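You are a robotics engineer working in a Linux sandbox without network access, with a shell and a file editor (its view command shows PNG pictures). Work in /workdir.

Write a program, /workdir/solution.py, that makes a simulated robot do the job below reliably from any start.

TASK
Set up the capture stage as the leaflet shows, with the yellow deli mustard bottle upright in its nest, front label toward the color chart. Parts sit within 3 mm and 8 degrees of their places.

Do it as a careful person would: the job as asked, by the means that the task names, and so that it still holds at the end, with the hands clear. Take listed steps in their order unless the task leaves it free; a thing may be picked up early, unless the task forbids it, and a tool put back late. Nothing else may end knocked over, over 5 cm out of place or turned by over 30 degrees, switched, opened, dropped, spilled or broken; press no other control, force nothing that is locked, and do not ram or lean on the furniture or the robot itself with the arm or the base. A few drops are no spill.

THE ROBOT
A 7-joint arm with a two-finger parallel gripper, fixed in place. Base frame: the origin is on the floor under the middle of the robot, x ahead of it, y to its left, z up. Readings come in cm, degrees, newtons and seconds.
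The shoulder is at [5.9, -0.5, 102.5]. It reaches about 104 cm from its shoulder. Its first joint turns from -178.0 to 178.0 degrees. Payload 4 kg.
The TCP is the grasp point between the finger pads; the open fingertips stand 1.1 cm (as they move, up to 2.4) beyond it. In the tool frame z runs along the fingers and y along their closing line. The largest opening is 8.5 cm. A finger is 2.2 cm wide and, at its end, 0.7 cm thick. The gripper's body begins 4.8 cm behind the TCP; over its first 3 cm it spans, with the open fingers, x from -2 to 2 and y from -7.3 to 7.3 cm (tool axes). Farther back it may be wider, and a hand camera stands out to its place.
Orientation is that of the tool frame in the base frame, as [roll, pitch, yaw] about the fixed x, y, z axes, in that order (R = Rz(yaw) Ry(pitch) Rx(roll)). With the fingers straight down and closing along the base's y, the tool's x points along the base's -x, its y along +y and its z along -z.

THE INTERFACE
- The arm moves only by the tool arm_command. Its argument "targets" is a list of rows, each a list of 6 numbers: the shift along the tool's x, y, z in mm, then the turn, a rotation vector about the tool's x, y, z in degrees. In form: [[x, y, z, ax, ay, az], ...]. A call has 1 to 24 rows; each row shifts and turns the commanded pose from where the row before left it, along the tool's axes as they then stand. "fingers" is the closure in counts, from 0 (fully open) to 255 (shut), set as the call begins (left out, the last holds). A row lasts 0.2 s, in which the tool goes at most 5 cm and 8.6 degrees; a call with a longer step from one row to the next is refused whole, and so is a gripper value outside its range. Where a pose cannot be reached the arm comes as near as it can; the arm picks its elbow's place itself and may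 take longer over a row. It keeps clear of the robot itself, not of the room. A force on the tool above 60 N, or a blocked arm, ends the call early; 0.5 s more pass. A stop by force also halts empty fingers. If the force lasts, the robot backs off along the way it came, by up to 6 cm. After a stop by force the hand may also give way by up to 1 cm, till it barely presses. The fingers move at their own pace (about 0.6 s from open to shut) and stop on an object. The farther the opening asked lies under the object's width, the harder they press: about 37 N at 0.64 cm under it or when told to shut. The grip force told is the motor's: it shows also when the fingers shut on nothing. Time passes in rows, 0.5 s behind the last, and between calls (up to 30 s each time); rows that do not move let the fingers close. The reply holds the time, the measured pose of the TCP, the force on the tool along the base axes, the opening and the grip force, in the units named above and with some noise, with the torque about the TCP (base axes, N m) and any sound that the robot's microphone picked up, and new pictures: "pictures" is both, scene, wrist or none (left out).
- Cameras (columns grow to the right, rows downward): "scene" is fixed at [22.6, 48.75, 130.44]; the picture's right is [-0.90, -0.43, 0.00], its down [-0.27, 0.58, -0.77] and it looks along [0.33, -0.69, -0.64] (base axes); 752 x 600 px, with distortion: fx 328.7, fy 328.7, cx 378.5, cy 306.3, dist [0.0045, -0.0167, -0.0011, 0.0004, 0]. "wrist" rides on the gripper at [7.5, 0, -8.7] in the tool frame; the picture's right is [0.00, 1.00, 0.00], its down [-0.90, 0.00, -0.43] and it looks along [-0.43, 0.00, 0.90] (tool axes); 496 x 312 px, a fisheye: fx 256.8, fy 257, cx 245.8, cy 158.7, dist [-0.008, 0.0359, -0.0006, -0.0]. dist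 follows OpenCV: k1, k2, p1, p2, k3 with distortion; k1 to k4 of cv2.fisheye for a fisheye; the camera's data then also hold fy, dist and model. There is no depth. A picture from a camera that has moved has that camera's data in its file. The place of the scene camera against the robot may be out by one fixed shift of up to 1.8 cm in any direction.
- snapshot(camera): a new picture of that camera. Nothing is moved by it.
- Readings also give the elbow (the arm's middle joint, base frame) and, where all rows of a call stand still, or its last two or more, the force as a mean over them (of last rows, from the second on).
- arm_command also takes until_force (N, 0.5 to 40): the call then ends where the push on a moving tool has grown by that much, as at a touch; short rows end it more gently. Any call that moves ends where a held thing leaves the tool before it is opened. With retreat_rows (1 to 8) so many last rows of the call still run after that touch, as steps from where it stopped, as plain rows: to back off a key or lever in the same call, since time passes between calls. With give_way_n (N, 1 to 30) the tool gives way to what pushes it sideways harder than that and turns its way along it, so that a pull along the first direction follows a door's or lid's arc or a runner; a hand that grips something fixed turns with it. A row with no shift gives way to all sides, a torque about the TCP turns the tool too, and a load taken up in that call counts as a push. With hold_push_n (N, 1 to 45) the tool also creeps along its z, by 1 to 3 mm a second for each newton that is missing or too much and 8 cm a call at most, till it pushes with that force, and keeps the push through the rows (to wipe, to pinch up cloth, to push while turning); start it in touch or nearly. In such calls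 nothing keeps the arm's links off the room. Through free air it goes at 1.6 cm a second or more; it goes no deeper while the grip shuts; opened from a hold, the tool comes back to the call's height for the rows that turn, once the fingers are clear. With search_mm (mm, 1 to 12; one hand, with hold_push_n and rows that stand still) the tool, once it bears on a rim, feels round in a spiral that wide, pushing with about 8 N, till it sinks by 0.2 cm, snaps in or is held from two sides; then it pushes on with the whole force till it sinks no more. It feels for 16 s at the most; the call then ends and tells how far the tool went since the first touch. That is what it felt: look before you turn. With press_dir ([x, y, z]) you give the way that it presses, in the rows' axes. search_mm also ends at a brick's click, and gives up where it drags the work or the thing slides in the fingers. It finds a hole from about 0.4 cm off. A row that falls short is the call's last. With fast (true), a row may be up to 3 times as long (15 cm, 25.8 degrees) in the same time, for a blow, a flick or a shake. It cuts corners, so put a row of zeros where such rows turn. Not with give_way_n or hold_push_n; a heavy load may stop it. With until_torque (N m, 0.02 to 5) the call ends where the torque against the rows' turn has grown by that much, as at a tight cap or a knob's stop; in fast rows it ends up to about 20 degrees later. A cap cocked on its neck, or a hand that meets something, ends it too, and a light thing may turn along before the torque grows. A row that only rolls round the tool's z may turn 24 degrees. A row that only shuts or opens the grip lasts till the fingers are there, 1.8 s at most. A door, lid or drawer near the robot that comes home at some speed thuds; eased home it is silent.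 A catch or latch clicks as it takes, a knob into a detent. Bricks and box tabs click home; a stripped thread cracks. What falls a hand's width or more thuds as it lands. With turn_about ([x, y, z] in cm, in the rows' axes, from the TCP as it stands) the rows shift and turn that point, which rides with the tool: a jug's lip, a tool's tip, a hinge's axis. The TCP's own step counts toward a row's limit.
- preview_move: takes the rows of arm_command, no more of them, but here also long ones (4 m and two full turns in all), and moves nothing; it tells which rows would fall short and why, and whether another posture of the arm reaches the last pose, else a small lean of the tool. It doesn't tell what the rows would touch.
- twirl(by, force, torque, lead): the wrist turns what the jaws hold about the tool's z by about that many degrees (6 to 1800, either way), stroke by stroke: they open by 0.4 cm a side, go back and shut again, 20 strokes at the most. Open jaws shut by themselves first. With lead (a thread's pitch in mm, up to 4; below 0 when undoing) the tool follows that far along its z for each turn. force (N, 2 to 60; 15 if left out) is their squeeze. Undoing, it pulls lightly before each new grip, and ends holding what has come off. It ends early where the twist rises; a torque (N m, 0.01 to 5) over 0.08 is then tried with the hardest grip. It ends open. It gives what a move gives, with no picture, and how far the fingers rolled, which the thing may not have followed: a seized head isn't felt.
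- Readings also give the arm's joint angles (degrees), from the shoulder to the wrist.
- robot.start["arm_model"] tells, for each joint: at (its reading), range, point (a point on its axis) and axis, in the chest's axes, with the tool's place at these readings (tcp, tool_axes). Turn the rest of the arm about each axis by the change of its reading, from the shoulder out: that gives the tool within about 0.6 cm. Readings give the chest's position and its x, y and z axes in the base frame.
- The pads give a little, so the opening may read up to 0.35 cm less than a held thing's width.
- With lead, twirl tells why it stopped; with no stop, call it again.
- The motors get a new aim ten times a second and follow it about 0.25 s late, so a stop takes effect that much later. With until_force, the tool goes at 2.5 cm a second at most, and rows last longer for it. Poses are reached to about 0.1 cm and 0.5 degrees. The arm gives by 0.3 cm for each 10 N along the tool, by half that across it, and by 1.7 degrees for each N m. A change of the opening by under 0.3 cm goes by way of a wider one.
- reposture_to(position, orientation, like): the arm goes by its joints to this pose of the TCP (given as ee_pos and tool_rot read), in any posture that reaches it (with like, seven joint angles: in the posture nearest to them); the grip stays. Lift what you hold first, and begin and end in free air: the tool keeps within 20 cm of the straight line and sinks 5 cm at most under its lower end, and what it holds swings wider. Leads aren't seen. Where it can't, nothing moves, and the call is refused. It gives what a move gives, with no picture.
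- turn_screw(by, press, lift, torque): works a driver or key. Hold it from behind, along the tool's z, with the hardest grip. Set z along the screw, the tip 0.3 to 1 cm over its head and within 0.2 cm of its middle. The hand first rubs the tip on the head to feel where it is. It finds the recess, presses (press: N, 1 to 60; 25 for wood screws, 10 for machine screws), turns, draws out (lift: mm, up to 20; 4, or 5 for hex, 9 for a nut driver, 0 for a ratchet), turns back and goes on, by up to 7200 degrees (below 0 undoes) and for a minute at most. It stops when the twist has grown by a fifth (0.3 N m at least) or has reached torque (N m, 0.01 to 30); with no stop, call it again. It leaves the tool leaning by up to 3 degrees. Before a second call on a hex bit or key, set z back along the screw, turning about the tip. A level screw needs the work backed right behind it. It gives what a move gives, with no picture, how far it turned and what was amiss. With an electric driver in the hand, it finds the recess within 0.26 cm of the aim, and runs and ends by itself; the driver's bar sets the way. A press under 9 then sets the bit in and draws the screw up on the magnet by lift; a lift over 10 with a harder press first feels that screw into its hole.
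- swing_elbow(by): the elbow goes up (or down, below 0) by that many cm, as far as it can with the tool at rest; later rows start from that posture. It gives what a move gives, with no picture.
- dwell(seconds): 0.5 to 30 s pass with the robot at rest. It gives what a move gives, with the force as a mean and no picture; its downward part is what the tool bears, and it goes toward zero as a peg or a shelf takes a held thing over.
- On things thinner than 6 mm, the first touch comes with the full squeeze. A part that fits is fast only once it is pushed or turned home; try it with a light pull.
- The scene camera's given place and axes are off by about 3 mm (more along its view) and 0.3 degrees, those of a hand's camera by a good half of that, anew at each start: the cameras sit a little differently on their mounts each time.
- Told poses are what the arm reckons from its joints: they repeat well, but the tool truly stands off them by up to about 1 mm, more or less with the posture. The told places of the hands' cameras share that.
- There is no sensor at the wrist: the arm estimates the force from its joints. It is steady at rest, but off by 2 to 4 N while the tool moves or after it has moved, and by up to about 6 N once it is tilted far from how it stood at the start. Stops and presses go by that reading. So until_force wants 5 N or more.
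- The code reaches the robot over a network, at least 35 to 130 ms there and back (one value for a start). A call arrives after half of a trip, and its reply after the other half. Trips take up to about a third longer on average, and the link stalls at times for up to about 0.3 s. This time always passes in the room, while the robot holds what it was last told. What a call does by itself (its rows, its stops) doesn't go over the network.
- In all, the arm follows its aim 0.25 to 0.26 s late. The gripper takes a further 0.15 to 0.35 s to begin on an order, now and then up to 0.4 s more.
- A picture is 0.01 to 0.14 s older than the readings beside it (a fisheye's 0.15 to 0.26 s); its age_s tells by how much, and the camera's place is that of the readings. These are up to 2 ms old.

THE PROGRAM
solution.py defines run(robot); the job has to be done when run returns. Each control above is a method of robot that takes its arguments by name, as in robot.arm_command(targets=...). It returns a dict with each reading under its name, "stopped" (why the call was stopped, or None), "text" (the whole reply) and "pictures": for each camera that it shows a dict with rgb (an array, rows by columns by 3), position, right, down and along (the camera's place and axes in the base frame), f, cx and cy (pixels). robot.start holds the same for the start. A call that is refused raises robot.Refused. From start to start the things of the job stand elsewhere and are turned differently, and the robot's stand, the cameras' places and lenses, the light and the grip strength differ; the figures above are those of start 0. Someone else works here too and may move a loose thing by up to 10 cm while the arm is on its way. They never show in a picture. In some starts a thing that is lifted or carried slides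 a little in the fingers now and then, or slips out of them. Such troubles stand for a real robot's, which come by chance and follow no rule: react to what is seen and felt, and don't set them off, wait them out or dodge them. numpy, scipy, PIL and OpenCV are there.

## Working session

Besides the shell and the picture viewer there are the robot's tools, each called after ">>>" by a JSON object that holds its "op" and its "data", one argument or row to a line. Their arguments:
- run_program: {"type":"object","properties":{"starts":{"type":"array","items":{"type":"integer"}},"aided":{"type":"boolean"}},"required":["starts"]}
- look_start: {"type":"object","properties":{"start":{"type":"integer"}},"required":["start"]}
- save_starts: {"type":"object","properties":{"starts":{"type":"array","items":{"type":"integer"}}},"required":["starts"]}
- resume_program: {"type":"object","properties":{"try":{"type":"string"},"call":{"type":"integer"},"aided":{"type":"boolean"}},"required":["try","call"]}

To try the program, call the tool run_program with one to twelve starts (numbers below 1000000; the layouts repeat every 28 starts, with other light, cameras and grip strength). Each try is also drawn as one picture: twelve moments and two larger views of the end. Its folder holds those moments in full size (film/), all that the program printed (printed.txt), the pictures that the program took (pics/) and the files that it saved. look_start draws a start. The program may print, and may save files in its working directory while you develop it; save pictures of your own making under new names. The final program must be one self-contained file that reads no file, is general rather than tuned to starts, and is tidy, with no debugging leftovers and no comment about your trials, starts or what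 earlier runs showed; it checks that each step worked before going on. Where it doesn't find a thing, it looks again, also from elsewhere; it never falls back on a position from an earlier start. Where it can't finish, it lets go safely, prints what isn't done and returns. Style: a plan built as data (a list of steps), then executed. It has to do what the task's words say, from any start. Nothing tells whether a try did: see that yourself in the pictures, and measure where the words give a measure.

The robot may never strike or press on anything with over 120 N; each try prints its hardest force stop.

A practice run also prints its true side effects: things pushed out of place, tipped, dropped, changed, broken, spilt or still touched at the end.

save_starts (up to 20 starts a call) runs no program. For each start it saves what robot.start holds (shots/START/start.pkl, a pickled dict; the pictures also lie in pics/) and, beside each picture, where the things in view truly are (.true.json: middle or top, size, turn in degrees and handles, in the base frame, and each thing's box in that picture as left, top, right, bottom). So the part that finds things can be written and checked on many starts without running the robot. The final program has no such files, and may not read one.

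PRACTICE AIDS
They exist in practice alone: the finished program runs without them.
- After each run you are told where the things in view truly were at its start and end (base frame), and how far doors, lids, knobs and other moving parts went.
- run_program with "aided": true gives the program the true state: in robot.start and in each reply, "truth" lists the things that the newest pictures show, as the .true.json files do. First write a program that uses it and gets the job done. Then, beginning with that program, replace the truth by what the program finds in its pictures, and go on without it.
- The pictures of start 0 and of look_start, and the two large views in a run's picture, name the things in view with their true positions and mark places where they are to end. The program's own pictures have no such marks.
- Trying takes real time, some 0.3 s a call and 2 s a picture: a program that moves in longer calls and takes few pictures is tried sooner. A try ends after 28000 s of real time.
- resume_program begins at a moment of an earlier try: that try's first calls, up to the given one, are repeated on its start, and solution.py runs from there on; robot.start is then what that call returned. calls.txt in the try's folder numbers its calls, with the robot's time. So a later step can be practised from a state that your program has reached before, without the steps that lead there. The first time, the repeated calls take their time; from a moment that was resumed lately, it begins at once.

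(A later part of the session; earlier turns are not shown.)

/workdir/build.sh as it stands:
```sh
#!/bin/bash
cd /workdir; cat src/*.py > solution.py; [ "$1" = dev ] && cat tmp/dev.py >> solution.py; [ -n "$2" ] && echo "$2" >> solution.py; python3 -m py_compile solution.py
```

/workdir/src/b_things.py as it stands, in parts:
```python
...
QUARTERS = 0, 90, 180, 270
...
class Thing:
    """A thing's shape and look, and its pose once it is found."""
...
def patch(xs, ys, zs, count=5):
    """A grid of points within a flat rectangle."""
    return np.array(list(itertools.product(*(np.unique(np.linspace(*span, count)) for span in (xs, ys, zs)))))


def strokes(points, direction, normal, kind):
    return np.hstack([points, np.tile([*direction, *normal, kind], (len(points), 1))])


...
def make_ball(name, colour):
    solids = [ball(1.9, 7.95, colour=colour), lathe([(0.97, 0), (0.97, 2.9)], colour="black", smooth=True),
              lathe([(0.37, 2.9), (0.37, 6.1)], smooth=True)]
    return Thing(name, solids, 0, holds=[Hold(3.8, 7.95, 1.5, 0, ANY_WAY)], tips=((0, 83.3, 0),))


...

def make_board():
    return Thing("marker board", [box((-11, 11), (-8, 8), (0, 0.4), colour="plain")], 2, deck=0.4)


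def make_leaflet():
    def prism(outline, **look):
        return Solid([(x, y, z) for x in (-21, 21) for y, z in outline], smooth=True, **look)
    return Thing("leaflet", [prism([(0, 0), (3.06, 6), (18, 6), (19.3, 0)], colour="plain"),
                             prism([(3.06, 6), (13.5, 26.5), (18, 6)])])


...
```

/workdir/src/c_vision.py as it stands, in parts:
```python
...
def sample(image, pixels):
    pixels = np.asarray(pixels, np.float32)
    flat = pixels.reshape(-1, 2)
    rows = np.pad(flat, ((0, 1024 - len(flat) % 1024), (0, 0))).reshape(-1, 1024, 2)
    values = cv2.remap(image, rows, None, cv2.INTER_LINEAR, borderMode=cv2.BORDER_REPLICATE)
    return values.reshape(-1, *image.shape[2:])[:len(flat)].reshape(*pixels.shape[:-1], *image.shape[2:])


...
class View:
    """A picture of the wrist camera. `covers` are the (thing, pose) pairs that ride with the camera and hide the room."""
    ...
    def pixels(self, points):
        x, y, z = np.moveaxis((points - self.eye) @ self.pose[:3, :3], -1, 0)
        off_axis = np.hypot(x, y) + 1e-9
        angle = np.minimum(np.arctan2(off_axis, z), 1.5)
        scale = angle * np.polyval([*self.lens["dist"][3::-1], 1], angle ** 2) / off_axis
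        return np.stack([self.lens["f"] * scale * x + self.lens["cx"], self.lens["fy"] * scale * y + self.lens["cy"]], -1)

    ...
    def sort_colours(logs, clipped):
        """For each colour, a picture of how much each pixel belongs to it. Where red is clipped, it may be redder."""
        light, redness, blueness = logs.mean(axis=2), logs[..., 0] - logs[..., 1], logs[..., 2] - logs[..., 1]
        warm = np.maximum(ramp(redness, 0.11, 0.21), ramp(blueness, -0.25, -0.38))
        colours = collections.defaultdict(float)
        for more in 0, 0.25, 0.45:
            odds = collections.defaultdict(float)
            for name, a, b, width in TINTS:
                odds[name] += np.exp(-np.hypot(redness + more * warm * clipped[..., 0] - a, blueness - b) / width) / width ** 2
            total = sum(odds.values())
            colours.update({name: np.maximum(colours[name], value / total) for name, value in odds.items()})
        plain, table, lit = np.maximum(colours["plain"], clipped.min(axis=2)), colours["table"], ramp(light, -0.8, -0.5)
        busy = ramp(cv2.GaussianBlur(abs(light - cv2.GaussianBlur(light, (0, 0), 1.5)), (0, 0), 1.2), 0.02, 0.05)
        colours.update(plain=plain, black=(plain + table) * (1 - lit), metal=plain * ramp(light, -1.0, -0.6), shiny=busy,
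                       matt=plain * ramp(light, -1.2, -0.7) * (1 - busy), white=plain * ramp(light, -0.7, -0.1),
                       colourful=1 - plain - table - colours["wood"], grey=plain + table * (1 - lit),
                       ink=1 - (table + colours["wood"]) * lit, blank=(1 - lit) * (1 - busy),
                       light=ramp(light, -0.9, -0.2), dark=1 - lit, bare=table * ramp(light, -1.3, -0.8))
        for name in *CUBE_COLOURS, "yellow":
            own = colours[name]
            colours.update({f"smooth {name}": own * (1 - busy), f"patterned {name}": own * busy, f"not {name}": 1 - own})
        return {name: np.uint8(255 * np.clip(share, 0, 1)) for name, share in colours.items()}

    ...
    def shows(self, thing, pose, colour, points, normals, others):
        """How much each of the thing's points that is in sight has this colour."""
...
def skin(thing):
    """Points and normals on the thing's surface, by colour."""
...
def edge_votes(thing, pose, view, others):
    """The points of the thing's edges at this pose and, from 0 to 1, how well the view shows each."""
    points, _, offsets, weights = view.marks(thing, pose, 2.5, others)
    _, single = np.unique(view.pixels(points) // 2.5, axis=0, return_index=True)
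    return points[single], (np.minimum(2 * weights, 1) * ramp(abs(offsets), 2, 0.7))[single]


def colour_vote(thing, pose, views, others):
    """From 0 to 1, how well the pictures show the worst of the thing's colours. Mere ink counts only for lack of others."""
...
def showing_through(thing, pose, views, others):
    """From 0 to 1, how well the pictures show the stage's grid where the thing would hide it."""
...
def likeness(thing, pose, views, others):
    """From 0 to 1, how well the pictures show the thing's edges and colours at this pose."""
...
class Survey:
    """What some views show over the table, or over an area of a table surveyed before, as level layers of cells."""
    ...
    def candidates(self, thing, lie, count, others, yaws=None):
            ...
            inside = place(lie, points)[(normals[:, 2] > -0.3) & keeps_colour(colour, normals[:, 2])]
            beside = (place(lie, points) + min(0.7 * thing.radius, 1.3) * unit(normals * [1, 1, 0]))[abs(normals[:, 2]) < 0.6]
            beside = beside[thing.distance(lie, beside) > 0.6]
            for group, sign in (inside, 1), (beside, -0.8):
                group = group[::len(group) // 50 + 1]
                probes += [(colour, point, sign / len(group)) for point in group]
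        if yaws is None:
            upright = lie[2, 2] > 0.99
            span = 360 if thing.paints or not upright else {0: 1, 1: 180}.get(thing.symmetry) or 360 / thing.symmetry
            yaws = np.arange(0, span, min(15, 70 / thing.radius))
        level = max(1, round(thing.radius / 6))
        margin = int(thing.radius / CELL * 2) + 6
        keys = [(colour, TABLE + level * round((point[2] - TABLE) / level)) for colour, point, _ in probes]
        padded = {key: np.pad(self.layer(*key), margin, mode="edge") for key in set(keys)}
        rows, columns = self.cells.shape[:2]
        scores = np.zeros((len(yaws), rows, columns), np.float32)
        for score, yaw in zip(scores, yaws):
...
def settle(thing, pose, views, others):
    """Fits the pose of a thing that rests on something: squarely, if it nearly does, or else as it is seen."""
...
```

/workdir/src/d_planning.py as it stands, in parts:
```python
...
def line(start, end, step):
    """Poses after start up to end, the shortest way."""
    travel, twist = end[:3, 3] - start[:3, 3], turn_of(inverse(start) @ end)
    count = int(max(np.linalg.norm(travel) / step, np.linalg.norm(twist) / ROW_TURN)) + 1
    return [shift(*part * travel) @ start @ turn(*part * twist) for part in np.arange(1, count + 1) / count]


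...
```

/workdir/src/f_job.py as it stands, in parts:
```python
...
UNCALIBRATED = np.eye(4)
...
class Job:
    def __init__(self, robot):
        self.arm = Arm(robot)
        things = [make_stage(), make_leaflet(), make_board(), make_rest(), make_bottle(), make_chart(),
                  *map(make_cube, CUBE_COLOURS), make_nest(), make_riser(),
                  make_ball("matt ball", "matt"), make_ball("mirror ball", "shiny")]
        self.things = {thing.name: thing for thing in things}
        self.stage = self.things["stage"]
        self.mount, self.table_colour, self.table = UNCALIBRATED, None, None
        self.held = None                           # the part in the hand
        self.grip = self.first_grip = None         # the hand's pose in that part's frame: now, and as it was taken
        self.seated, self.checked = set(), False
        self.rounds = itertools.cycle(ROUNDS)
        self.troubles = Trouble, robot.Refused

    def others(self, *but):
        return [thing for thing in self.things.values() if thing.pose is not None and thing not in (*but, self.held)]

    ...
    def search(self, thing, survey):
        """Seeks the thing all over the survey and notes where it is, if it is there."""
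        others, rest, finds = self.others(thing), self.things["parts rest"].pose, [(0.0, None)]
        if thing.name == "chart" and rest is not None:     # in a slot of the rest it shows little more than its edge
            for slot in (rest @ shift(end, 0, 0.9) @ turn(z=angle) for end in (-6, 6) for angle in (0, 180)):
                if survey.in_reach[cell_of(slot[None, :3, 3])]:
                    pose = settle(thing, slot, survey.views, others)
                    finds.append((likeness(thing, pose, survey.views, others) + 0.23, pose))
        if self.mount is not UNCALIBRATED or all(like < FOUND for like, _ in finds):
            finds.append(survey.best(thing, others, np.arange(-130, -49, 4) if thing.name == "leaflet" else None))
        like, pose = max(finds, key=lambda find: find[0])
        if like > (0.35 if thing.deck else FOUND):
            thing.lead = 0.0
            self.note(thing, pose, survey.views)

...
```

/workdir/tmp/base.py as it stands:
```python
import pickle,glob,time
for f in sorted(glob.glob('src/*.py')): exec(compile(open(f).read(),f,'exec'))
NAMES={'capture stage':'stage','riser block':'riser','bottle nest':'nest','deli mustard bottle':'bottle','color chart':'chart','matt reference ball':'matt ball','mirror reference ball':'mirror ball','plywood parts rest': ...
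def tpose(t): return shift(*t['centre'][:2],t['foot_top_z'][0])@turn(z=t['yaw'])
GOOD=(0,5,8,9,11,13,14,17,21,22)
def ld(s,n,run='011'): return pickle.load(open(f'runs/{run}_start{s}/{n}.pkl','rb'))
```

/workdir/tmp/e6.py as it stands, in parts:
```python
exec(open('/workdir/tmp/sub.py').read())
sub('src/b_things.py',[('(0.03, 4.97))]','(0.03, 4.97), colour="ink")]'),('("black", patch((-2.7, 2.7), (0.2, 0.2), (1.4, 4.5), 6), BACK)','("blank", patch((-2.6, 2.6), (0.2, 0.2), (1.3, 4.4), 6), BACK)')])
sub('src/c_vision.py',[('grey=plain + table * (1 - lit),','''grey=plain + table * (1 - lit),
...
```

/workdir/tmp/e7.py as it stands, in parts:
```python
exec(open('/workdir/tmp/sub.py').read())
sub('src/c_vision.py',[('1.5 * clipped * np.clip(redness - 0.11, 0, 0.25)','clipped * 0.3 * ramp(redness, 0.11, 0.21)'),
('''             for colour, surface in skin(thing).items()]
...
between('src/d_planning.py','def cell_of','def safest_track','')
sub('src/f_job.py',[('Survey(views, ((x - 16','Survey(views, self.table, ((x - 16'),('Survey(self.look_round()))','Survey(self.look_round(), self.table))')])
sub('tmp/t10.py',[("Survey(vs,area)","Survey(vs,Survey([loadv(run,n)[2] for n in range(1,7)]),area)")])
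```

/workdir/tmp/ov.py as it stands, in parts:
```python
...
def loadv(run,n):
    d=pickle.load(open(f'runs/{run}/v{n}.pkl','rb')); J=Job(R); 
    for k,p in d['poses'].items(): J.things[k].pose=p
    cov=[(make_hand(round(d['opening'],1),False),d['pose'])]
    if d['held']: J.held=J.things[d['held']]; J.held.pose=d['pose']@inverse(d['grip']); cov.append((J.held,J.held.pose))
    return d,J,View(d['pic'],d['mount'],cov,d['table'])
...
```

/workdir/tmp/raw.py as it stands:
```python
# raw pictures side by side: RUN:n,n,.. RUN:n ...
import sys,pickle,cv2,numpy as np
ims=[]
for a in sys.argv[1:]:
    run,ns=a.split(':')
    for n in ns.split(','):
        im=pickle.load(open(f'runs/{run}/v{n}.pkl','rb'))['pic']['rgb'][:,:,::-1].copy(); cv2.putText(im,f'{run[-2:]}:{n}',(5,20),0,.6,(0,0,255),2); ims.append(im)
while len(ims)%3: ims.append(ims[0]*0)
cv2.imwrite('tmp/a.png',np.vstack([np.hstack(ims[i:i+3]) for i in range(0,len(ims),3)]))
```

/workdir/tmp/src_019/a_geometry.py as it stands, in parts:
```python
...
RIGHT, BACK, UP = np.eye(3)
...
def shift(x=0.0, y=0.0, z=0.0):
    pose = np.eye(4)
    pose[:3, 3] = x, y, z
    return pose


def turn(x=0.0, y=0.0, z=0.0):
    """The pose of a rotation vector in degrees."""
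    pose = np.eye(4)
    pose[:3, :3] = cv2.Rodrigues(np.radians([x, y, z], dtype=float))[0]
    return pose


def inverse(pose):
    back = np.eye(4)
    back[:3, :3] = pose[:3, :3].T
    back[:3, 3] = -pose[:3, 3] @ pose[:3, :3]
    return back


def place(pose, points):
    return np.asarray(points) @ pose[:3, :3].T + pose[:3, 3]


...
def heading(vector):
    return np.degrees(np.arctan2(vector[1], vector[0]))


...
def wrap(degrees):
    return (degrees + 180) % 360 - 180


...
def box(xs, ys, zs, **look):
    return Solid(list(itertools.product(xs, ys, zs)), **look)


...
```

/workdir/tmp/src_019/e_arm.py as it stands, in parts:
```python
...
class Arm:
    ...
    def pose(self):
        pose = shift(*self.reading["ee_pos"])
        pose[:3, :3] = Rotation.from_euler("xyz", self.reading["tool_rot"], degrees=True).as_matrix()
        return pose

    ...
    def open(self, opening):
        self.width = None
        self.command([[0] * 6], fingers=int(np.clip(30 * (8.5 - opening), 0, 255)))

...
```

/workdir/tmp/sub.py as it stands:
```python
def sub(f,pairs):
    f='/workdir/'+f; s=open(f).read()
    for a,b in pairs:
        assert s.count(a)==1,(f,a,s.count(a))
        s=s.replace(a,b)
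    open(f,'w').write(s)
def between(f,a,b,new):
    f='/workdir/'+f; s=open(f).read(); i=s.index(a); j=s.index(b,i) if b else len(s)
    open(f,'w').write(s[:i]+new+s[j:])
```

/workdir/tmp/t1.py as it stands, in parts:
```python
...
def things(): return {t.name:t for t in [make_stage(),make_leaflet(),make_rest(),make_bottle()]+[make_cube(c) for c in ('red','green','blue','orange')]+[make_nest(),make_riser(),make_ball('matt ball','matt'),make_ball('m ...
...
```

```bash
cd /workdir && python3 tmp/raw.py 020_start32:1,2,3,4,5,6; python3 - <<'E'
exec(open('tmp/ov.py').read().split("if __name__")[0])
for n in range(1,7):
    d=loadv('020_start32',n)[0]
    for k in ('chart','marker board','parts rest'):
        if k in d['truth']: print(n,k,d['truth'][k]['centre'],d['truth'][k]['yaw'])
E
```

```text
1 chart [63.4, -4.3, 77.4] -86.0
1 parts rest [63.8, -10.3, 75.0] -86.0
2 chart [63.4, -4.3, 77.4] -86.0
2 marker board [65.0, 40.4, 74.2] -83.0
3 chart [63.4, -4.3, 77.4] -86.0
3 marker board [65.0, 40.4, 74.2] -83.0
4 chart [63.4, -4.3, 77.4] -86.0
4 parts rest [63.8, -10.3, 75.0] -86.0
5 chart [63.4, -4.3, 77.4] -86.0
5 parts rest [63.8, -10.3, 75.0] -86.0
6 chart [63.4, -4.3, 77.4] -86.0
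6 parts rest [63.8, -10.3, 75.0] -86.0
```

View /workdir/tmp/a.png

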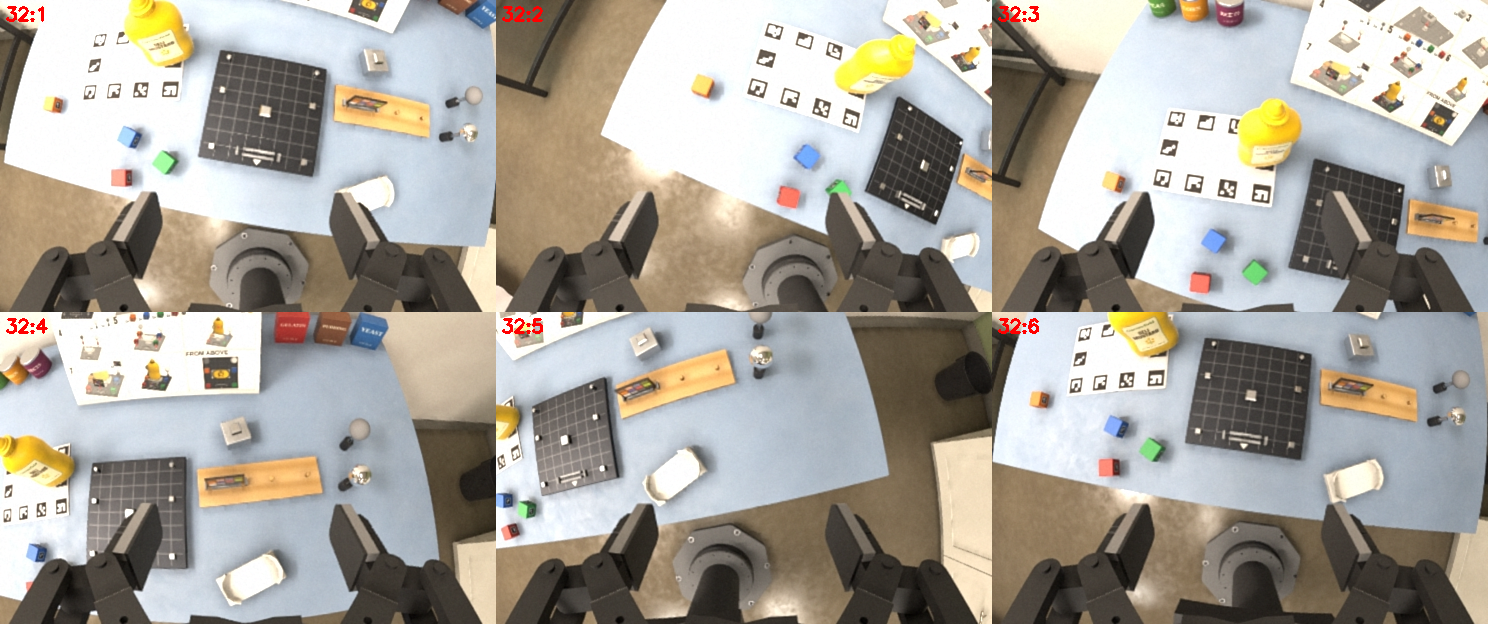

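```bash
cd /workdir && cat > tmp/t27.py <<'E'
exec(open('tmp/ov.py').read().split("if __name__")[0])
ims=[]
for run,n in (('020_start2',2),('020_start13',3),('020_start26',3),('020_start16',2),('020_start31',3),('020_start32',3)):
    d,J,v=loadv(run,n); J7=loadv(run,10); v.pose=v.told@J7[0]['mount']
    T=d['truth'].get('marker board')
    if not T: print('none',run); continue
    P=shift(*T['centre'][:2],74.4)@turn(z=T['yaw']); xs,ys=np.meshgrid(np.arange(-12.5,12.5,.05),np.arange(9.5,-9.5,-.05))
    im=sample(v.lens['rgb'][:,:,::-1].copy(),v.pixels(place(P,np.dstack([xs,ys,0*xs]))))
    im=np.ascontiguousarray(im)
    for x in range(-12,13): cv2.line(im,(int((x+12.5)*20),0),(int((x+12.5)*20),6 if x%5 else 14),(0,0,255))
    for y in range(-9,10): cv2.line(im,(0,int((9.5-y)*20)),(6 if y%5 else 14,int((9.5-y)*20)),(0,0,255))
    g=im.mean(2); m=ndimage.binary_fill_holes(ndimage.binary_closing(g<(np.percentile(g,70)+g.min())/2,np.ones((9,9)))); lab,k=ndimage.label(m)
    print(run,[(round((s[1].start+s[1].stop)/40-12.5,1),round(9.5-(s[0].start+s[0].stop)/40,1),round((s[1].stop-s[1].start)/20,1)) for s in ndimage.find_objects(lab) if 40<s[1].stop-s[1].start<80 and 40<s[0].stop-s[0].start<80])
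    ims.append(im)
while len(ims)%3: ims.append(ims[0]*0)
cv2.imwrite('tmp/a.png',np.vstack([np.hstack(ims[i:i+3]) for i in range(0,len(ims),3)]))
L=[loadv('020_start32',n) for n in range(1,7)]; vs=[l[2] for l in L]; J=loadv('020_start32',7)[1]; t=J.things['chart']; oth=J.others(t)
P=shift(63.4,-4.3,74.9)@turn(z=-86); P=settle(t,P,vs,oth)
for v in vs: print(edge_votes(t,P,v,oth)[1].mean().round(2),{c:(len(s),s.mean().round(2) if len(s) else 0) for c,sf in skin(t).items() for s in [v.shows(t,P,c,*sf,oth)]})
E
python3 tmp/t27.py
```

```text
020_start2 [(-8.8, 5.9, 3.1), (-2.8, 5.8, 3.1), (3.2, 5.8, 3.2), (-8.8, -0.1, 3.1), (-8.9, -6.0, 3.1), (-2.9, -6.0, 3.1), (3.1, -6.1, 3.1), (9.1, -6.1, 3.1)]
020_start13 [(0.5, 6.6, 2.5), (-8.9, 5.8, 3.0), (9.0, 5.7, 3.2), (9.0, -0.2, 3.2), (-8.9, -0.1, 3.0), (-8.9, -6.0, 3.0), (-3.0, -6.1, 3.0), (2.9, -6.1, 3.1), (8.9, -6.1, 3.1)]
020_start26 [(-8.9, 5.8, 3.1), (-3.0, 5.8, 3.1), (-8.9, -0.1, 3.1), (9.0, -6.0, 3.2), (-2.9, -6.0, 3.1), (3.0, -6.0, 3.1), (-8.9, -6.1, 3.0)]
020_start16 [(-8.8, 6.0, 3.2), (-2.8, 6.0, 3.2), (3.1, 5.9, 3.2), (-8.9, 0.1, 3.1), (-8.9, -5.8, 3.1), (9.1, -5.9, 3.3), (-2.9, -5.9, 3.2), (3.1, -5.9, 3.2)]
020_start31 [(-9.1, 5.9, 3.2), (-3.1, 5.9, 3.2), (2.9, 5.9, 3.2), (-9.1, -0.0, 3.1), (-9.1, -5.9, 3.2), (-3.1, -6.0, 3.2), (2.9, -6.0, 3.2)]
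020_start32 [(-9.1, 6.1, 3.0), (-3.1, 6.1, 3.0), (-9.1, 0.2, 3.0), (2.9, -5.7, 3.0), (8.9, -5.7, 3.1), (-9.0, -5.7, 3.0), (-3.1, -5.7, 3.0)]
0.64 {'ink': (6, np.float64(0.59)), 'colourful': (0, 0), 'grey': (0, 0), 'blank': (0, 0)}
0.61 {'ink': (5, np.float64(0.6)), 'colourful': (0, 0), 'grey': (0, 0), 'blank': (0, 0)}
0.83 {'ink': (10, np.float64(0.7)), 'colourful': (0, 0), 'grey': (0, 0), 'blank': (0, 0)}
0.68 {'ink': (6, np.float64(0.8)), 'colourful': (0, 0), 'grey': (0, 0), 'blank': (0, 0)}
0.62 {'ink': (16, np.float64(0.82)), 'colourful': (7, np.float64(0.68)), 'grey': (0, 0), 'blank': (0, 0)}
0.64 {'ink': (6, np.float64(0.62)), 'colourful': (0, 0), 'grey': (0, 0), 'blank': (0, 0)}
```

View /workdir/tmp/a.png

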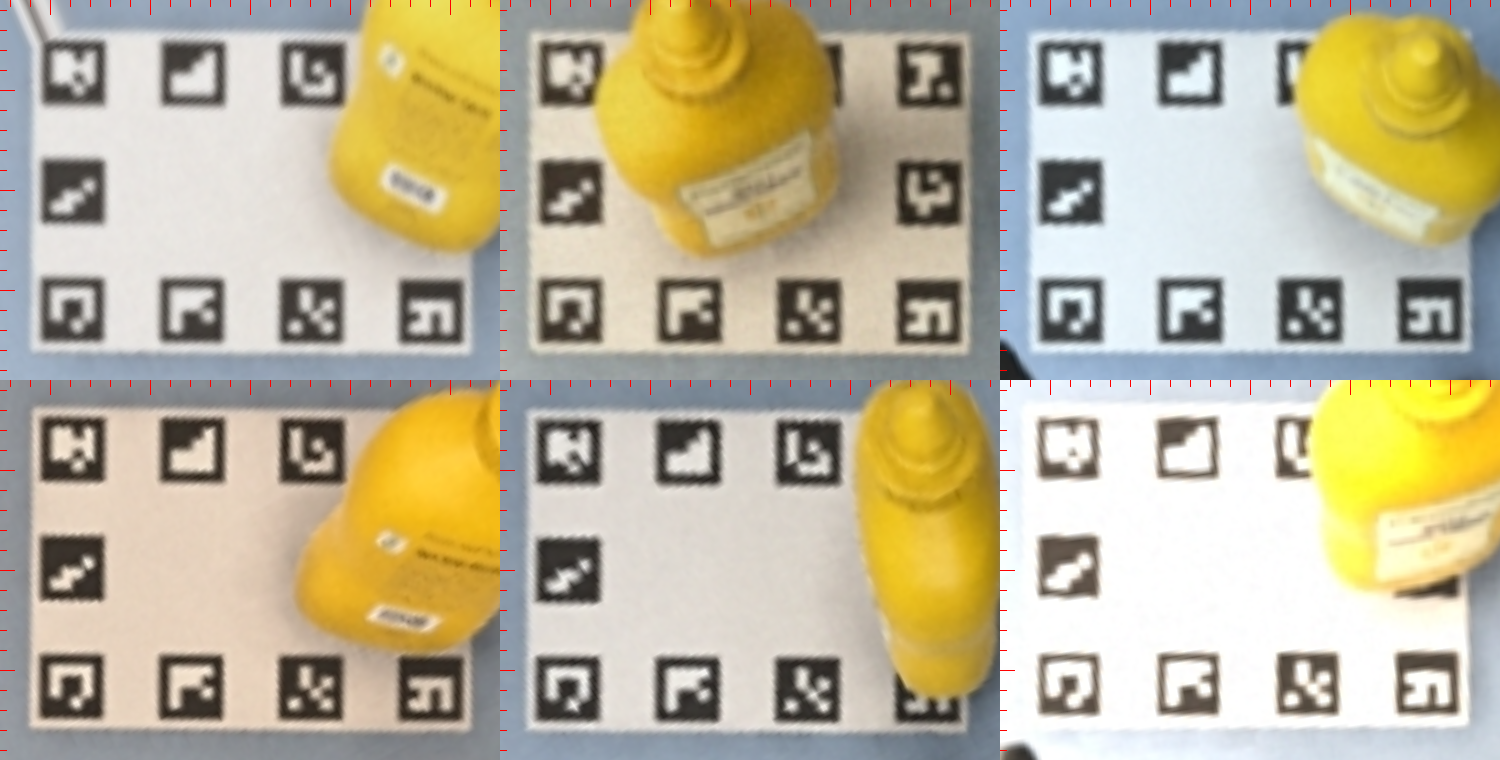

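```bash
cd /workdir && python3 - <<'E'
exec(open('tmp/sub.py').read())
between('src/b_things.py','def make_board():','def make_leaflet','''def make_board():
    markers = np.array([(x, y, 0.4) for x in (-9, -3, 3, 9) for y in (-5.95, 0, 5.95) if y or abs(x) > 3])
    sides = [turn(z=angle) for angle in QUARTERS]
    lines = [strokes(marker + place(side, patch((-0.9, 0.9), (1.55, 1.55), (0, 0), 3)), side[:3, 0], UP, 0)
             for marker in markers for side in sides]
    paints = [("busy", np.vstack([marker + patch((-0.9, 0.9), (-0.9, 0.9), (0, 0), 2) for marker in markers]), UP)]
    return Thing("marker board", [box((-11, 11), (-8, 8), (0, 0.4), colour="plain")], 2, [], paints, np.vstack(lines), deck=0.4)


''')
sub('src/c_vision.py',[('shiny=busy,','busy=busy,'),('span = 360 if thing.paints or not upright','span = 360 if thing.name == "chart" or not upright')])
sub('src/f_job.py',[('make_ball("mirror ball", "shiny")','make_ball("mirror ball", "busy")')])
E
cat > tmp/t28.py <<'E'
exec(open('tmp/ov.py').read().split("if __name__")[0])
np.set_printoptions(suppress=True,precision=2,linewidth=200)
for run in sys.argv[1:]:
    L=[loadv(run,n) for n in range(1,7)]; vs=[View(l[0]['pic'],UNCALIBRATED,l[2].covers) for l in L]; J=Job(R); T={}
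    for l in L: T.update(l[0]['truth'])
    J.table=Survey(vs)
    for t in list(J.things.values())[:5]:
        t0=time.time(); J.search(t,J.table); print(t.name,t.pose is not None and (place(t.pose,t.middle)-T[t.name]['centre'],round(heading(t.pose[:,0])-T[t.name]['yaw'],1),round(likeness(t,t.pose,vs,J.others(t)),2)),f'{time.time()-t0:.1f}s')
    t=J.things['chart']; oth=J.others(t); rest=J.things['parts rest'].pose
    print('chart in rest',place(inverse(rest),T['chart']['centre']))
    for end in (-6,6):
        for a in (0,180):
            p=settle(t,rest@shift(end,0,.9)@turn(z=a),vs,oth); print(place(p,t.middle)-T['chart']['centre'],round(wrap(heading(p[:,0])-T['chart']['yaw'])),round(likeness(t,p,vs,oth),2),round(colour_vote(t,p,vs,oth),2),round(showing_through(t,p,vs,oth),2))
E
python3 tmp/t28.py 020_start32 020_start24 020_start34
```

```text
stage (array([ 0.16,  0.07, -0.05]), np.float64(-0.3), np.float64(0.75)) 0.6sTraceback (most recent call last):
  File "/workdir/tmp/t28.py", line 8, in <module>
    t0=time.time(); J.search(t,J.table); print(t.name,t.pose is not None and (place(t.pose,t.middle)-T[t.name]['centre'],round(heading(t.pose[:,0])-T[t.name]['yaw'],1),round(likeness(t,t.pose,vs,J.others(t)),2)),f'{time.time()-t0:.1f}s')
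                                                                                                     ~^^^^^^^^
KeyError: 'leaflet'
```

```bash
cd /workdir && sed -i "s/t.pose is not None and (place/t.pose is not None and t.name in T and (place/" tmp/t28.py && python3 tmp/t28.py 020_start32 020_start24 020_start34
```

```text
stage (array([ 0.16,  0.07, -0.05]), np.float64(-0.3), np.float64(0.75)) 0.7s
leaflet False 0.6s
marker board (array([ 0.77,  0.18, -0.  ]), np.float64(180.3), np.float64(0.45)) 0.8s
parts rest (array([ 0.07,  0.12, -0.55]), np.float64(179.4), np.float64(0.73)) 0.1s
bottle (array([ 0.15,  0.02, -0.  ]), np.float64(2.2), np.float64(0.68)) 4.2s
chart in rest [5.9  0.12 3.4 ]
[  0.36 -11.22  -0.  ] -178 0.0 0.0 0.0
[  0.3  -11.17  -0.  ] 1 0.15 0.38 0.0
[ 0.18 -0.   -0.  ] -179 0.14 0.2 0.0
[ 0.34  0.01 -0.  ] -3 0.25 0.42 0.0
stage (array([ 0.1 ,  0.17, -0.05]), np.float64(0.6), np.float64(0.82)) 0.7s
leaflet False 0.2s
marker board (array([ 0.16,  0.29, -0.  ]), np.float64(180.5), np.float64(0.81)) 0.2s
parts rest (array([ 0.18,  0.18, -0.55]), np.float64(180.2), np.float64(0.75)) 0.1s
bottle (array([ 0.16,  0.25, -0.  ]), np.float64(0.6), np.float64(0.78)) 0.2s
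chart in rest [5.82 0.16 3.4 ]
[  0.86 -11.79  -0.  ] 171 0.0 0.0 0.0
[  0.81 -11.76  -0.  ] -14 0.0 0.0 0.0
[ 0.15  0.14 -0.  ] -179 0.02 0.02 0.0
[ 0.15  0.14 -0.  ] 0 0.59 0.8 0.0
stage (array([ 0.13, -0.05, -0.05]), np.float64(0.3), np.float64(0.8)) 0.6s
leaflet False 0.7s
marker board (array([ 0.09, -0.08, -0.  ]), np.float64(179.9), np.float64(0.69)) 0.2s
parts rest (array([ 0.17,  0.01, -0.55]), np.float64(180.0), np.float64(0.77)) 0.1s
bottle (array([ 0.11,  0.03, -0.  ]), np.float64(-0.5), np.float64(0.74)) 0.6s
chart in rest [6.01 0.1  3.4 ]
[ -1.41 -11.41  -0.  ] -178 0.12 0.28 0.0
[ -1.57 -11.34  -0.  ] -1 0.1 0.28 0.0
[-0.19  0.35 -0.  ] -179 0.46 0.61 0.0
[ 0.08 -0.13 -0.  ] -2 0.33 0.57 0.0
```

```bash
cd /workdir && sed -i 's/survey.views, others) + 0.23, pose))/survey.views, others) + 0.3, pose))/' src/f_job.py && ./build.sh dev && rm -rf tmp/src_021 && cp -r src tmp/src_021
```

```text
(no output)
```

>>> {"op": "run_program", "data": {
  "starts": [24,13,29,32,35,36,37,39],
  "aided": true
}}

```text
start 24: the program ran to its end; ended at 482 s after 287 calls; force stops 0; side effects: none; picture: runs/021_start24/film.png
truly, at the start (base frame, cm): capture stage middle [62.8, 8.9, 75.6], turned -91.0 degrees; riser block middle [51.3, -35.7, 76.0], turned 140.0 degrees; bottle nest middle [55.2, -10.6, 75.5], turned 73.0 degrees; deli mustard bottle middle [74.5, 35.6, 83.7], turned -1.0 degrees; red marker cube middle [48.8, 0.4, 75.5], turned -88.0 degrees; green marker cube middle [59.5, 47.2, 75.5], turned -94.0 degrees; blue marker cube middle [47.7, 33.1, 75.5], turned -156.0 degrees; orange marker cube middle [58.3, 28.9, 75.5], turned 90.0 degrees; matt reference ball middle [75.1, -17.9, 78.9], turned 156.0 degrees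; mirror reference ball middle [60.8, -22.9, 78.9], turned -132.0 degrees; color chart middle [68.0, -11.0, 77.4], turned -90.0 degrees
truly, at the end (base frame, cm): capture stage middle [62.8, 8.9, 75.6], turned -91.0 degrees; riser block middle [62.3, 8.9, 77.4], turned 179.0 degrees; bottle nest middle [62.3, 8.9, 79.9], turned 89.0 degrees; deli mustard bottle middle [62.3, 8.9, 89.3], turned -90.0 degrees; red marker cube middle [55.0, 16.7, 76.9], turned -1.0 degrees; green marker cube middle [54.9, 1.2, 76.9], turned -90.0 degrees; blue marker cube middle [64.7, 1.1, 76.9], turned 180.0 degrees; orange marker cube middle [64.8, 16.7, 76.9], turned 90.0 degrees; matt reference ball middle [70.8, 16.6, 80.3], turned -175.0 degrees; mirror reference ball middle [70.7, 1.0, 80.3], turned -103.0 degrees; color chart middle [54.9, 9.0, 77.9], turned -91.0 degrees; plywood parts rest middle [68.0, -17.0, 75.0], turned -90.0 degrees
The stage is set up.

start 13: the program ran to its end; ended at 585 s after 353 calls; force stops 0; side effects: none; picture: runs/021_start13/film.png
truly, at the start (base frame, cm): capture stage middle [59.9, 9.5, 75.6], turned 14.0 degrees; riser block middle [51.3, -23.1, 76.0], turned 131.0 degrees; bottle nest middle [48.1, -12.2, 75.5], turned -29.0 degrees; deli mustard bottle middle [67.3, 34.3, 83.7], turned -65.0 degrees; red marker cube middle [45.9, 30.1, 75.5], turned 160.0 degrees; green marker cube middle [51.8, 27.3, 75.5], turned -137.0 degrees; blue marker cube middle [43.7, 0.6, 75.5], turned 70.0 degrees; orange marker cube middle [76.9, 37.4, 75.5], turned -90.0 degrees; matt reference ball middle [69.6, -8.1, 78.9], turned -29.0 degrees; mirror reference ball middle [78.7, -22.3, 78.9], turned -64.0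 degrees; color chart middle [63.0, -11.0, 77.4], turned -90.0 degrees; plywood parts rest middle [63.0, -17.0, 75.0], turned -90.0 degrees
truly, at the end (base frame, cm): capture stage middle [59.9, 9.5, 75.6], turned 14.0 degrees; riser block middle [60.0, 9.0, 77.4], turned -167.0 degrees; bottle nest middle [60.0, 9.1, 79.9], turned 13.0 degrees; deli mustard bottle middle [59.9, 9.0, 89.3], turned 14.0 degrees; red marker cube middle [54.1, 0.1, 76.9], turned 103.0 degrees; green marker cube middle [69.3, 3.8, 76.9], turned -167.0 degrees; blue marker cube middle [67.1, 13.3, 76.9], turned 103.0 degrees; orange marker cube middle [51.9, 9.6, 76.9], turned -76.0 degrees; matt reference ball middle [50.5, 15.4, 80.3], turned 0.0 degrees; mirror reference ball middle [65.7, 19.1, 80.3], turned -21.0 degrees; color chart middle [61.7, 1.9, 77.9], turned 13.0 degrees; capture stage leaflet middle [91.6, 11.1, 87.3], turned -84.0 degrees; small marker board middle [67.3, 34.3, 74.2], turned -90.0 degrees; plywood parts rest middle [63.0, -17.0, 75.0], turned -90.0 degrees
orange cube: there is no way to grip it and bring it to its place
orange cube: there is no way to grip it and bring it to its place
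The stage is set up.

start 29: the program ran to its end; ended at 679 s after 386 calls; force stops 0; side effects: none; picture: runs/021_start29/film.png
truly, at the start (base frame, cm): capture stage middle [62.6, 22.7, 75.6], turned -97.0 degrees; riser block middle [43.7, 13.0, 76.0], turned 146.0 degrees; bottle nest middle [52.6, -0.8, 75.5], turned -80.0 degrees; deli mustard bottle middle [65.3, 48.8, 83.7], turned -61.0 degrees; red marker cube middle [42.8, 36.2, 75.5], turned -175.0 degrees; green marker cube middle [44.4, 54.5, 75.5], turned -35.0 degrees; blue marker cube middle [42.6, 47.3, 75.5], turned -97.0 degrees; orange marker cube middle [49.3, 40.1, 75.5], turned 131.0 degrees; matt reference ball middle [48.1, -10.8, 78.9], turned -9.0 degrees; mirror reference ball middle [58.9, -16.8, 78.9], turned -34.0 degrees; color chart middle [63.9, -0.6, 77.4], turned -76.0 degrees; plywood parts rest middle [65.4, -6.5, 75.0], turned -76.0 degrees
truly, at the end (base frame, cm): capture stage middle [62.6, 22.7, 75.6], turned -97.0 degrees; riser block middle [62.1, 22.7, 77.4], turned 173.0 degrees; bottle nest middle [62.1, 22.7, 79.9], turned -97.0 degrees; deli mustard bottle middle [62.2, 22.7, 89.3], turned -98.0 degrees; red marker cube middle [55.9, 31.4, 76.9], turned 173.0 degrees; green marker cube middle [53.9, 15.9, 76.9], turned -97.0 degrees; blue marker cube middle [63.6, 14.7, 76.9], turned 173.0 degrees; orange marker cube middle [65.6, 30.1, 76.9], turned 172.0 degrees; matt reference ball middle [71.5, 29.4, 80.3], turned 28.0 degrees; mirror reference ball middle [69.5, 13.9, 80.3], turned -11.0 degrees; color chart middle [54.9, 23.6, 77.9], turned -97.0 degrees; plywood parts rest middle [65.4, -6.5, 75.0], turned -76.0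 degrees; capture stage leaflet middle [92.7, 17.6, 87.3], turned -102.0 degrees
blue cube: it sits in the fingers so that it cannot be put there
blue cube: it slipped out of the grip
bottle: it slipped out of the grip
The stage is set up.

start 32: the program ran to its end; ended at 580 s after 314 calls; force stops 0; side effects: none; picture: runs/021_start32/film.png
truly, at the start (base frame, cm): capture stage middle [59.0, 13.0, 75.6], turned -90.0 degrees; riser block middle [72.9, -6.4, 76.0], turned 15.0 degrees; bottle nest middle [47.1, -7.7, 75.5], turned -65.0 degrees; deli mustard bottle middle [67.7, 32.4, 83.7], turned -66.0 degrees; red marker cube middle [42.8, 36.4, 75.5], turned 100.0 degrees; green marker cube middle [47.1, 28.4, 75.5], turned 153.0 degrees; blue marker cube middle [50.3, 36.3, 75.5], turned -107.0 degrees; orange marker cube middle [54.3, 57.2, 75.5], turned 92.0 degrees; matt reference ball middle [70.0, -27.5, 78.9], turned -99.0 degrees; mirror reference ball middle [62.0, -25.8, 78.9], turned -124.0 degrees; color chart middle [63.4, -4.3, 77.4], turned -86.0 degrees; plywood parts rest middle [63.8, -10.3, 75.0], turned -86.0 degrees
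truly, at the end (base frame, cm): capture stage middle [59.0, 13.0, 75.6], turned -90.0 degrees; riser block middle [58.5, 12.9, 77.4], turned 0.0 degrees; bottle nest middle [58.5, 13.0, 79.9], turned -90.0 degrees; deli mustard bottle middle [58.5, 12.9, 89.3], turned -89.0 degrees; red marker cube middle [51.3, 20.8, 76.9], turned 89.0 degrees; green marker cube middle [51.2, 5.1, 76.9], turned 90.0 degrees; blue marker cube middle [61.0, 5.2, 76.9], turned 180.0 degrees; orange marker cube middle [61.0, 20.8, 76.9], turned 0.0 degrees; matt reference ball middle [67.0, 20.7, 80.3], turned -54.0 degrees; mirror reference ball middle [67.0, 5.2, 80.3], turned -94.0 degrees; color chart middle [51.2, 13.0, 77.9], turned -90.0 degrees; plywood parts rest middle [63.8, -10.3, 75.0], turned -86.0 degrees; capture stage leaflet middle [92.8, 9.1, 87.3], turned -93.0 degrees
The stage is set up.

start 35: the program ran to its end; ended at 604 s after 351 calls; force stops 0; side effects: none; picture: runs/021_start35/film.png
truly, at the start (base frame, cm): capture stage middle [65.4, 7.1, 75.6], turned -90.0 degrees; riser block middle [58.4, -26.0, 76.0], turned 155.0 degrees; bottle nest middle [63.8, -13.9, 75.5], turned -108.0 degrees; deli mustard bottle middle [77.5, 31.7, 83.7], turned 96.0 degrees; red marker cube middle [54.3, 24.5, 75.5], turned 145.0 degrees; green marker cube middle [61.3, 36.3, 75.5], turned 31.0 degrees; blue marker cube middle [61.2, 45.5, 75.5], turned -173.0 degrees; orange marker cube middle [63.4, 24.7, 75.5], turned 155.0 degrees; matt reference ball middle [77.9, -23.0, 79.8], turned -33.0 degrees; mirror reference ball middle [55.4, -9.7, 78.9], turned -71.0 degrees; color chart middle [74.4, -15.5, 77.4], turned -83.0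 degrees
truly, at the end (base frame, cm): capture stage middle [65.4, 7.1, 75.6], turned -90.0 degrees; riser block middle [64.9, 7.0, 77.4], turned 180.0 degrees; bottle nest middle [64.9, 7.0, 79.9], turned -90.0 degrees; deli mustard bottle middle [64.9, 7.0, 89.3], turned -91.0 degrees; red marker cube middle [57.7, 14.9, 76.9], turned 180.0 degrees; green marker cube middle [57.6, -0.7, 76.9], turned 0.0 degrees; blue marker cube middle [67.4, -0.8, 76.9], turned 179.0 degrees; orange marker cube middle [67.4, 14.8, 76.9], turned 180.0 degrees; matt reference ball middle [73.5, 14.8, 80.3], turned -4.0 degrees; mirror reference ball middle [73.4, -0.8, 80.3], turned -56.0 degrees; color chart middle [57.6, 7.1, 77.9], turned -91.0 degrees; plywood parts rest middle [75.0, -21.4, 75.0], turned -83.0 degrees
green cube: it slipped out of the grip
The stage is set up.

start 36: the program ran to its end; ended at 671 s after 396 calls; force stops 0; side effects: none; picture: runs/021_start36/film.png
truly, at the start (base frame, cm): capture stage middle [55.4, 18.5, 75.6], turned -2.0 degrees; riser block middle [54.6, -17.8, 76.0], turned -92.0 degrees; bottle nest middle [53.2, -1.4, 75.5], turned 17.0 degrees; deli mustard bottle middle [64.2, 42.0, 83.7], turned -64.0 degrees; red marker cube middle [51.5, 39.8, 75.5], turned 40.0 degrees; green marker cube middle [47.6, 34.0, 75.5], turned -108.0 degrees; blue marker cube middle [51.5, 64.4, 75.5], turned -155.0 degrees; orange marker cube middle [52.3, 47.9, 75.5], turned 20.0 degrees; matt reference ball middle [63.2, -23.4, 78.9], turned -149.0 degrees; mirror reference ball middle [73.7, -4.2, 75.9], turned 91.0 degrees; color chart middle [66.4, 0.1, 77.4], turned -89.0 degrees
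truly, at the end (base frame, cm): capture stage middle [55.4, 18.5, 75.6], turned -2.0 degrees; riser block middle [55.3, 18.0, 77.4], turned -91.0 degrees; bottle nest middle [55.3, 18.0, 79.9], turned -2.0 degrees; deli mustard bottle middle [55.3, 17.9, 89.3], turned 0.0 degrees; red marker cube middle [47.4, 11.0, 76.9], turned -2.0 degrees; green marker cube middle [62.9, 10.5, 76.9], turned 178.0 degrees; blue marker cube middle [63.2, 20.2, 76.9], turned 179.0 degrees; orange marker cube middle [47.7, 20.7, 76.9], turned -2.0 degrees; matt reference ball middle [47.9, 26.7, 80.3], turned -105.0 degrees; mirror reference ball middle [63.4, 26.3, 80.3], turned -148.0 degrees; color chart middle [55.2, 10.7, 77.9], turned -2.0 degrees; capture stage leaflet middle [89.1, 25.1, 87.3], turned -97.0 degrees; small marker board middle [64.2, 42.0, 74.2], turned -89.0 degrees; plywood parts rest middle [66.5, -5.9, 75.0], turned -89.0 degrees
matt ball: it does not sit in the fingers as it should
The stage is set up.

start 37: the program ran to its end; ended at 524 s after 290 calls; force stops 0; side effects: none; picture: runs/021_start37/film.png
truly, at the start (base frame, cm): capture stage middle [53.1, 21.8, 75.6], turned -94.0 degrees; riser block middle [51.6, -19.1, 76.0], turned -149.0 degrees; bottle nest middle [45.3, 1.5, 75.5], turned -90.0 degrees; deli mustard bottle middle [55.7, 39.0, 83.7], turned 2.0 degrees; red marker cube middle [36.5, 12.6, 75.5], turned 102.0 degrees; green marker cube middle [41.0, 46.4, 75.5], turned 16.0 degrees; blue marker cube middle [56.9, 65.5, 75.5], turned 49.0 degrees; orange marker cube middle [41.0, 40.3, 75.5], turned -25.0 degrees; matt reference ball middle [38.5, -19.9, 78.9], turned -111.0 degrees;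 mirror reference ball middle [52.8, 0.2, 78.9], turned -54.0 degrees; color chart middle [66.3, 3.7, 77.4], turned -92.0 degrees; plywood parts rest middle [66.1, -2.3, 75.0], turned -92.0 degrees
truly, at the end (base frame, cm): capture stage middle [53.1, 21.8, 75.6], turned -94.0 degrees; riser block middle [52.6, 21.8, 77.4], turned -94.0 degrees; bottle nest middle [52.6, 21.7, 79.9], turned 86.0 degrees; deli mustard bottle middle [52.6, 21.7, 89.3], turned -95.0 degrees; red marker cube middle [46.0, 30.2, 76.9], turned 176.0 degrees; green marker cube middle [44.7, 14.6, 76.9], turned -4.0 degrees; blue marker cube middle [54.5, 13.9, 76.9], turned 86.0 degrees; orange marker cube middle [55.7, 29.4, 76.9], turned -4.0 degrees; matt reference ball middle [61.6, 28.9, 80.3], turned -56.0 degrees; mirror reference ball middle [60.5, 13.4, 80.3], turned -44.0 degrees; color chart middle [45.3, 22.4, 77.9], turned -94.0 degrees; plywood parts rest middle [66.1, -2.3, 75.0], turned -92.0 degrees; capture stage leaflet middle [89.4, 25.8, 87.3], turned -83.0 degrees
The stage is set up.

start 39: the program ran to its end; ended at 519 s after 292 calls; force stops 0; side effects: none; picture: runs/021_start39/film.png
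truly, at the start (base frame, cm): capture stage middle [61.1, 22.7, 75.6], turned -91.0 degrees; riser block middle [65.2, -18.0, 76.0], turned -87.0 degrees; bottle nest middle [48.0, 2.7, 75.5], turned -88.0 degrees; deli mustard bottle middle [61.9, 39.1, 83.7], turned 9.0 degrees; red marker cube middle [44.0, 33.5, 75.5], turned -122.0 degrees; green marker cube middle [42.9, 52.4, 75.5], turned -116.0 degrees; blue marker cube middle [44.4, 46.1, 75.5], turned -119.0 degrees; orange marker cube middle [50.1, 55.5, 75.5], turned 173.0 degrees; matt reference ball middle [60.9, -5.6, 79.8], turned -86.0 degrees; mirror reference ball middle [71.5, 6.6, 78.9], turned -132.0 degrees; color chart middle [62.0, 5.5, 77.4], turned -87.0 degrees
truly, at the end (base frame, cm): capture stage middle [61.1, 22.7, 75.6], turned -91.0 degrees; riser block middle [60.6, 22.6, 77.4], turned -92.0 degrees; bottle nest middle [60.6, 22.6, 79.9], turned -92.0 degrees; deli mustard bottle middle [60.6, 22.7, 89.3], turned -92.0 degrees; red marker cube middle [53.5, 30.6, 76.9], turned -91.0 degrees; green marker cube middle [53.2, 15.0, 76.9], turned 179.0 degrees; blue marker cube middle [63.0, 14.9, 76.9], turned -91.0 degrees; orange marker cube middle [63.3, 30.4, 76.9], turned 178.0 degrees; matt reference ball middle [69.2, 30.3, 80.3], turned -52.0 degrees; mirror reference ball middle [69.0, 14.7, 80.3], turned -119.0 degrees; color chart middle [53.3, 22.8, 77.9], turned -91.0 degrees; plywood parts rest middle [62.3, -0.5, 75.0], turned -87.0 degrees; capture stage leaflet middle [91.5, 19.7, 87.3], turned -91.0 degrees
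The stage is set up.
```

```bash
cd /workdir; ls runs/021_start13 | grep -v '^v[0-9]'; cat runs/021_start13/printed.txt; python3 tmp/sum.py 021 | cut -c1-220
```

```text
calls.txt
film
film.png
log.txt
pics
printed.txt
solution.py
orange cube: there is no way to grip it and bring it to its place
orange cube: there is no way to grip it and bring it to its place
The stage is set up.
021_start13 [353 585s c63] END | 89:blocked matt ball 1.99; 94:blocked matt ball 1.98; 143:mirror ball Trouble('there is no way to grip it and bring it to its plac; 169:aside orange cube; 169:cost orange cube 34.4
021_start24 [287 482s c43] END | 4:straighten; 35:slid riser [-0.  -0.   0.7]; 214:blocked red cube 1.27; 282:NOSIT chart
021_start29 [386 679s c71] END | 4:straighten; 49:lost nest; 57:moved nest 5; 175:slid blue cube [ 0.3  0.1 -0.4]; 175:blue cube Trouble('it sits in the fingers so that it cannot be put the; 180:blocked blue cube 0.81; 1
021_start32 [314 580s c77] END | 32:slid riser [-0.1 -0.   0.3]; 116:aside bottle; 144:straighten; 149:moved orange cube 8; 267:slid bottle [0.  0.  0.4]
021_start35 [351 604s c65] END | 187:green cube Trouble('it slipped out of the grip'); 245:blocked red cube 1.29; 250:blocked red cube 1.31; 255:blocked red cube 1.41; 264:aside bottle; 302:slid bottle [-0.6 -0.1  0.3]; 
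021_start36 [396 671s c97] END | 22:straighten; 85:slid matt ball [ 0.2  0.  -0.3]; 90:blocked matt ball 1.99; 92:matt ball Trouble('it does not sit in the fingers as it should'); 116:slid matt ball [ 0.2  0.  -0.4]; 121
021_start37 [290 524s c81] END | 45:straighten; 127:moved orange cube 9; 127:cost orange cube 13.2; 151:cost blue cube 12.8
021_start39 [292 519s c58] END | 89:blocked matt ball 1.97; 282:straighten
```

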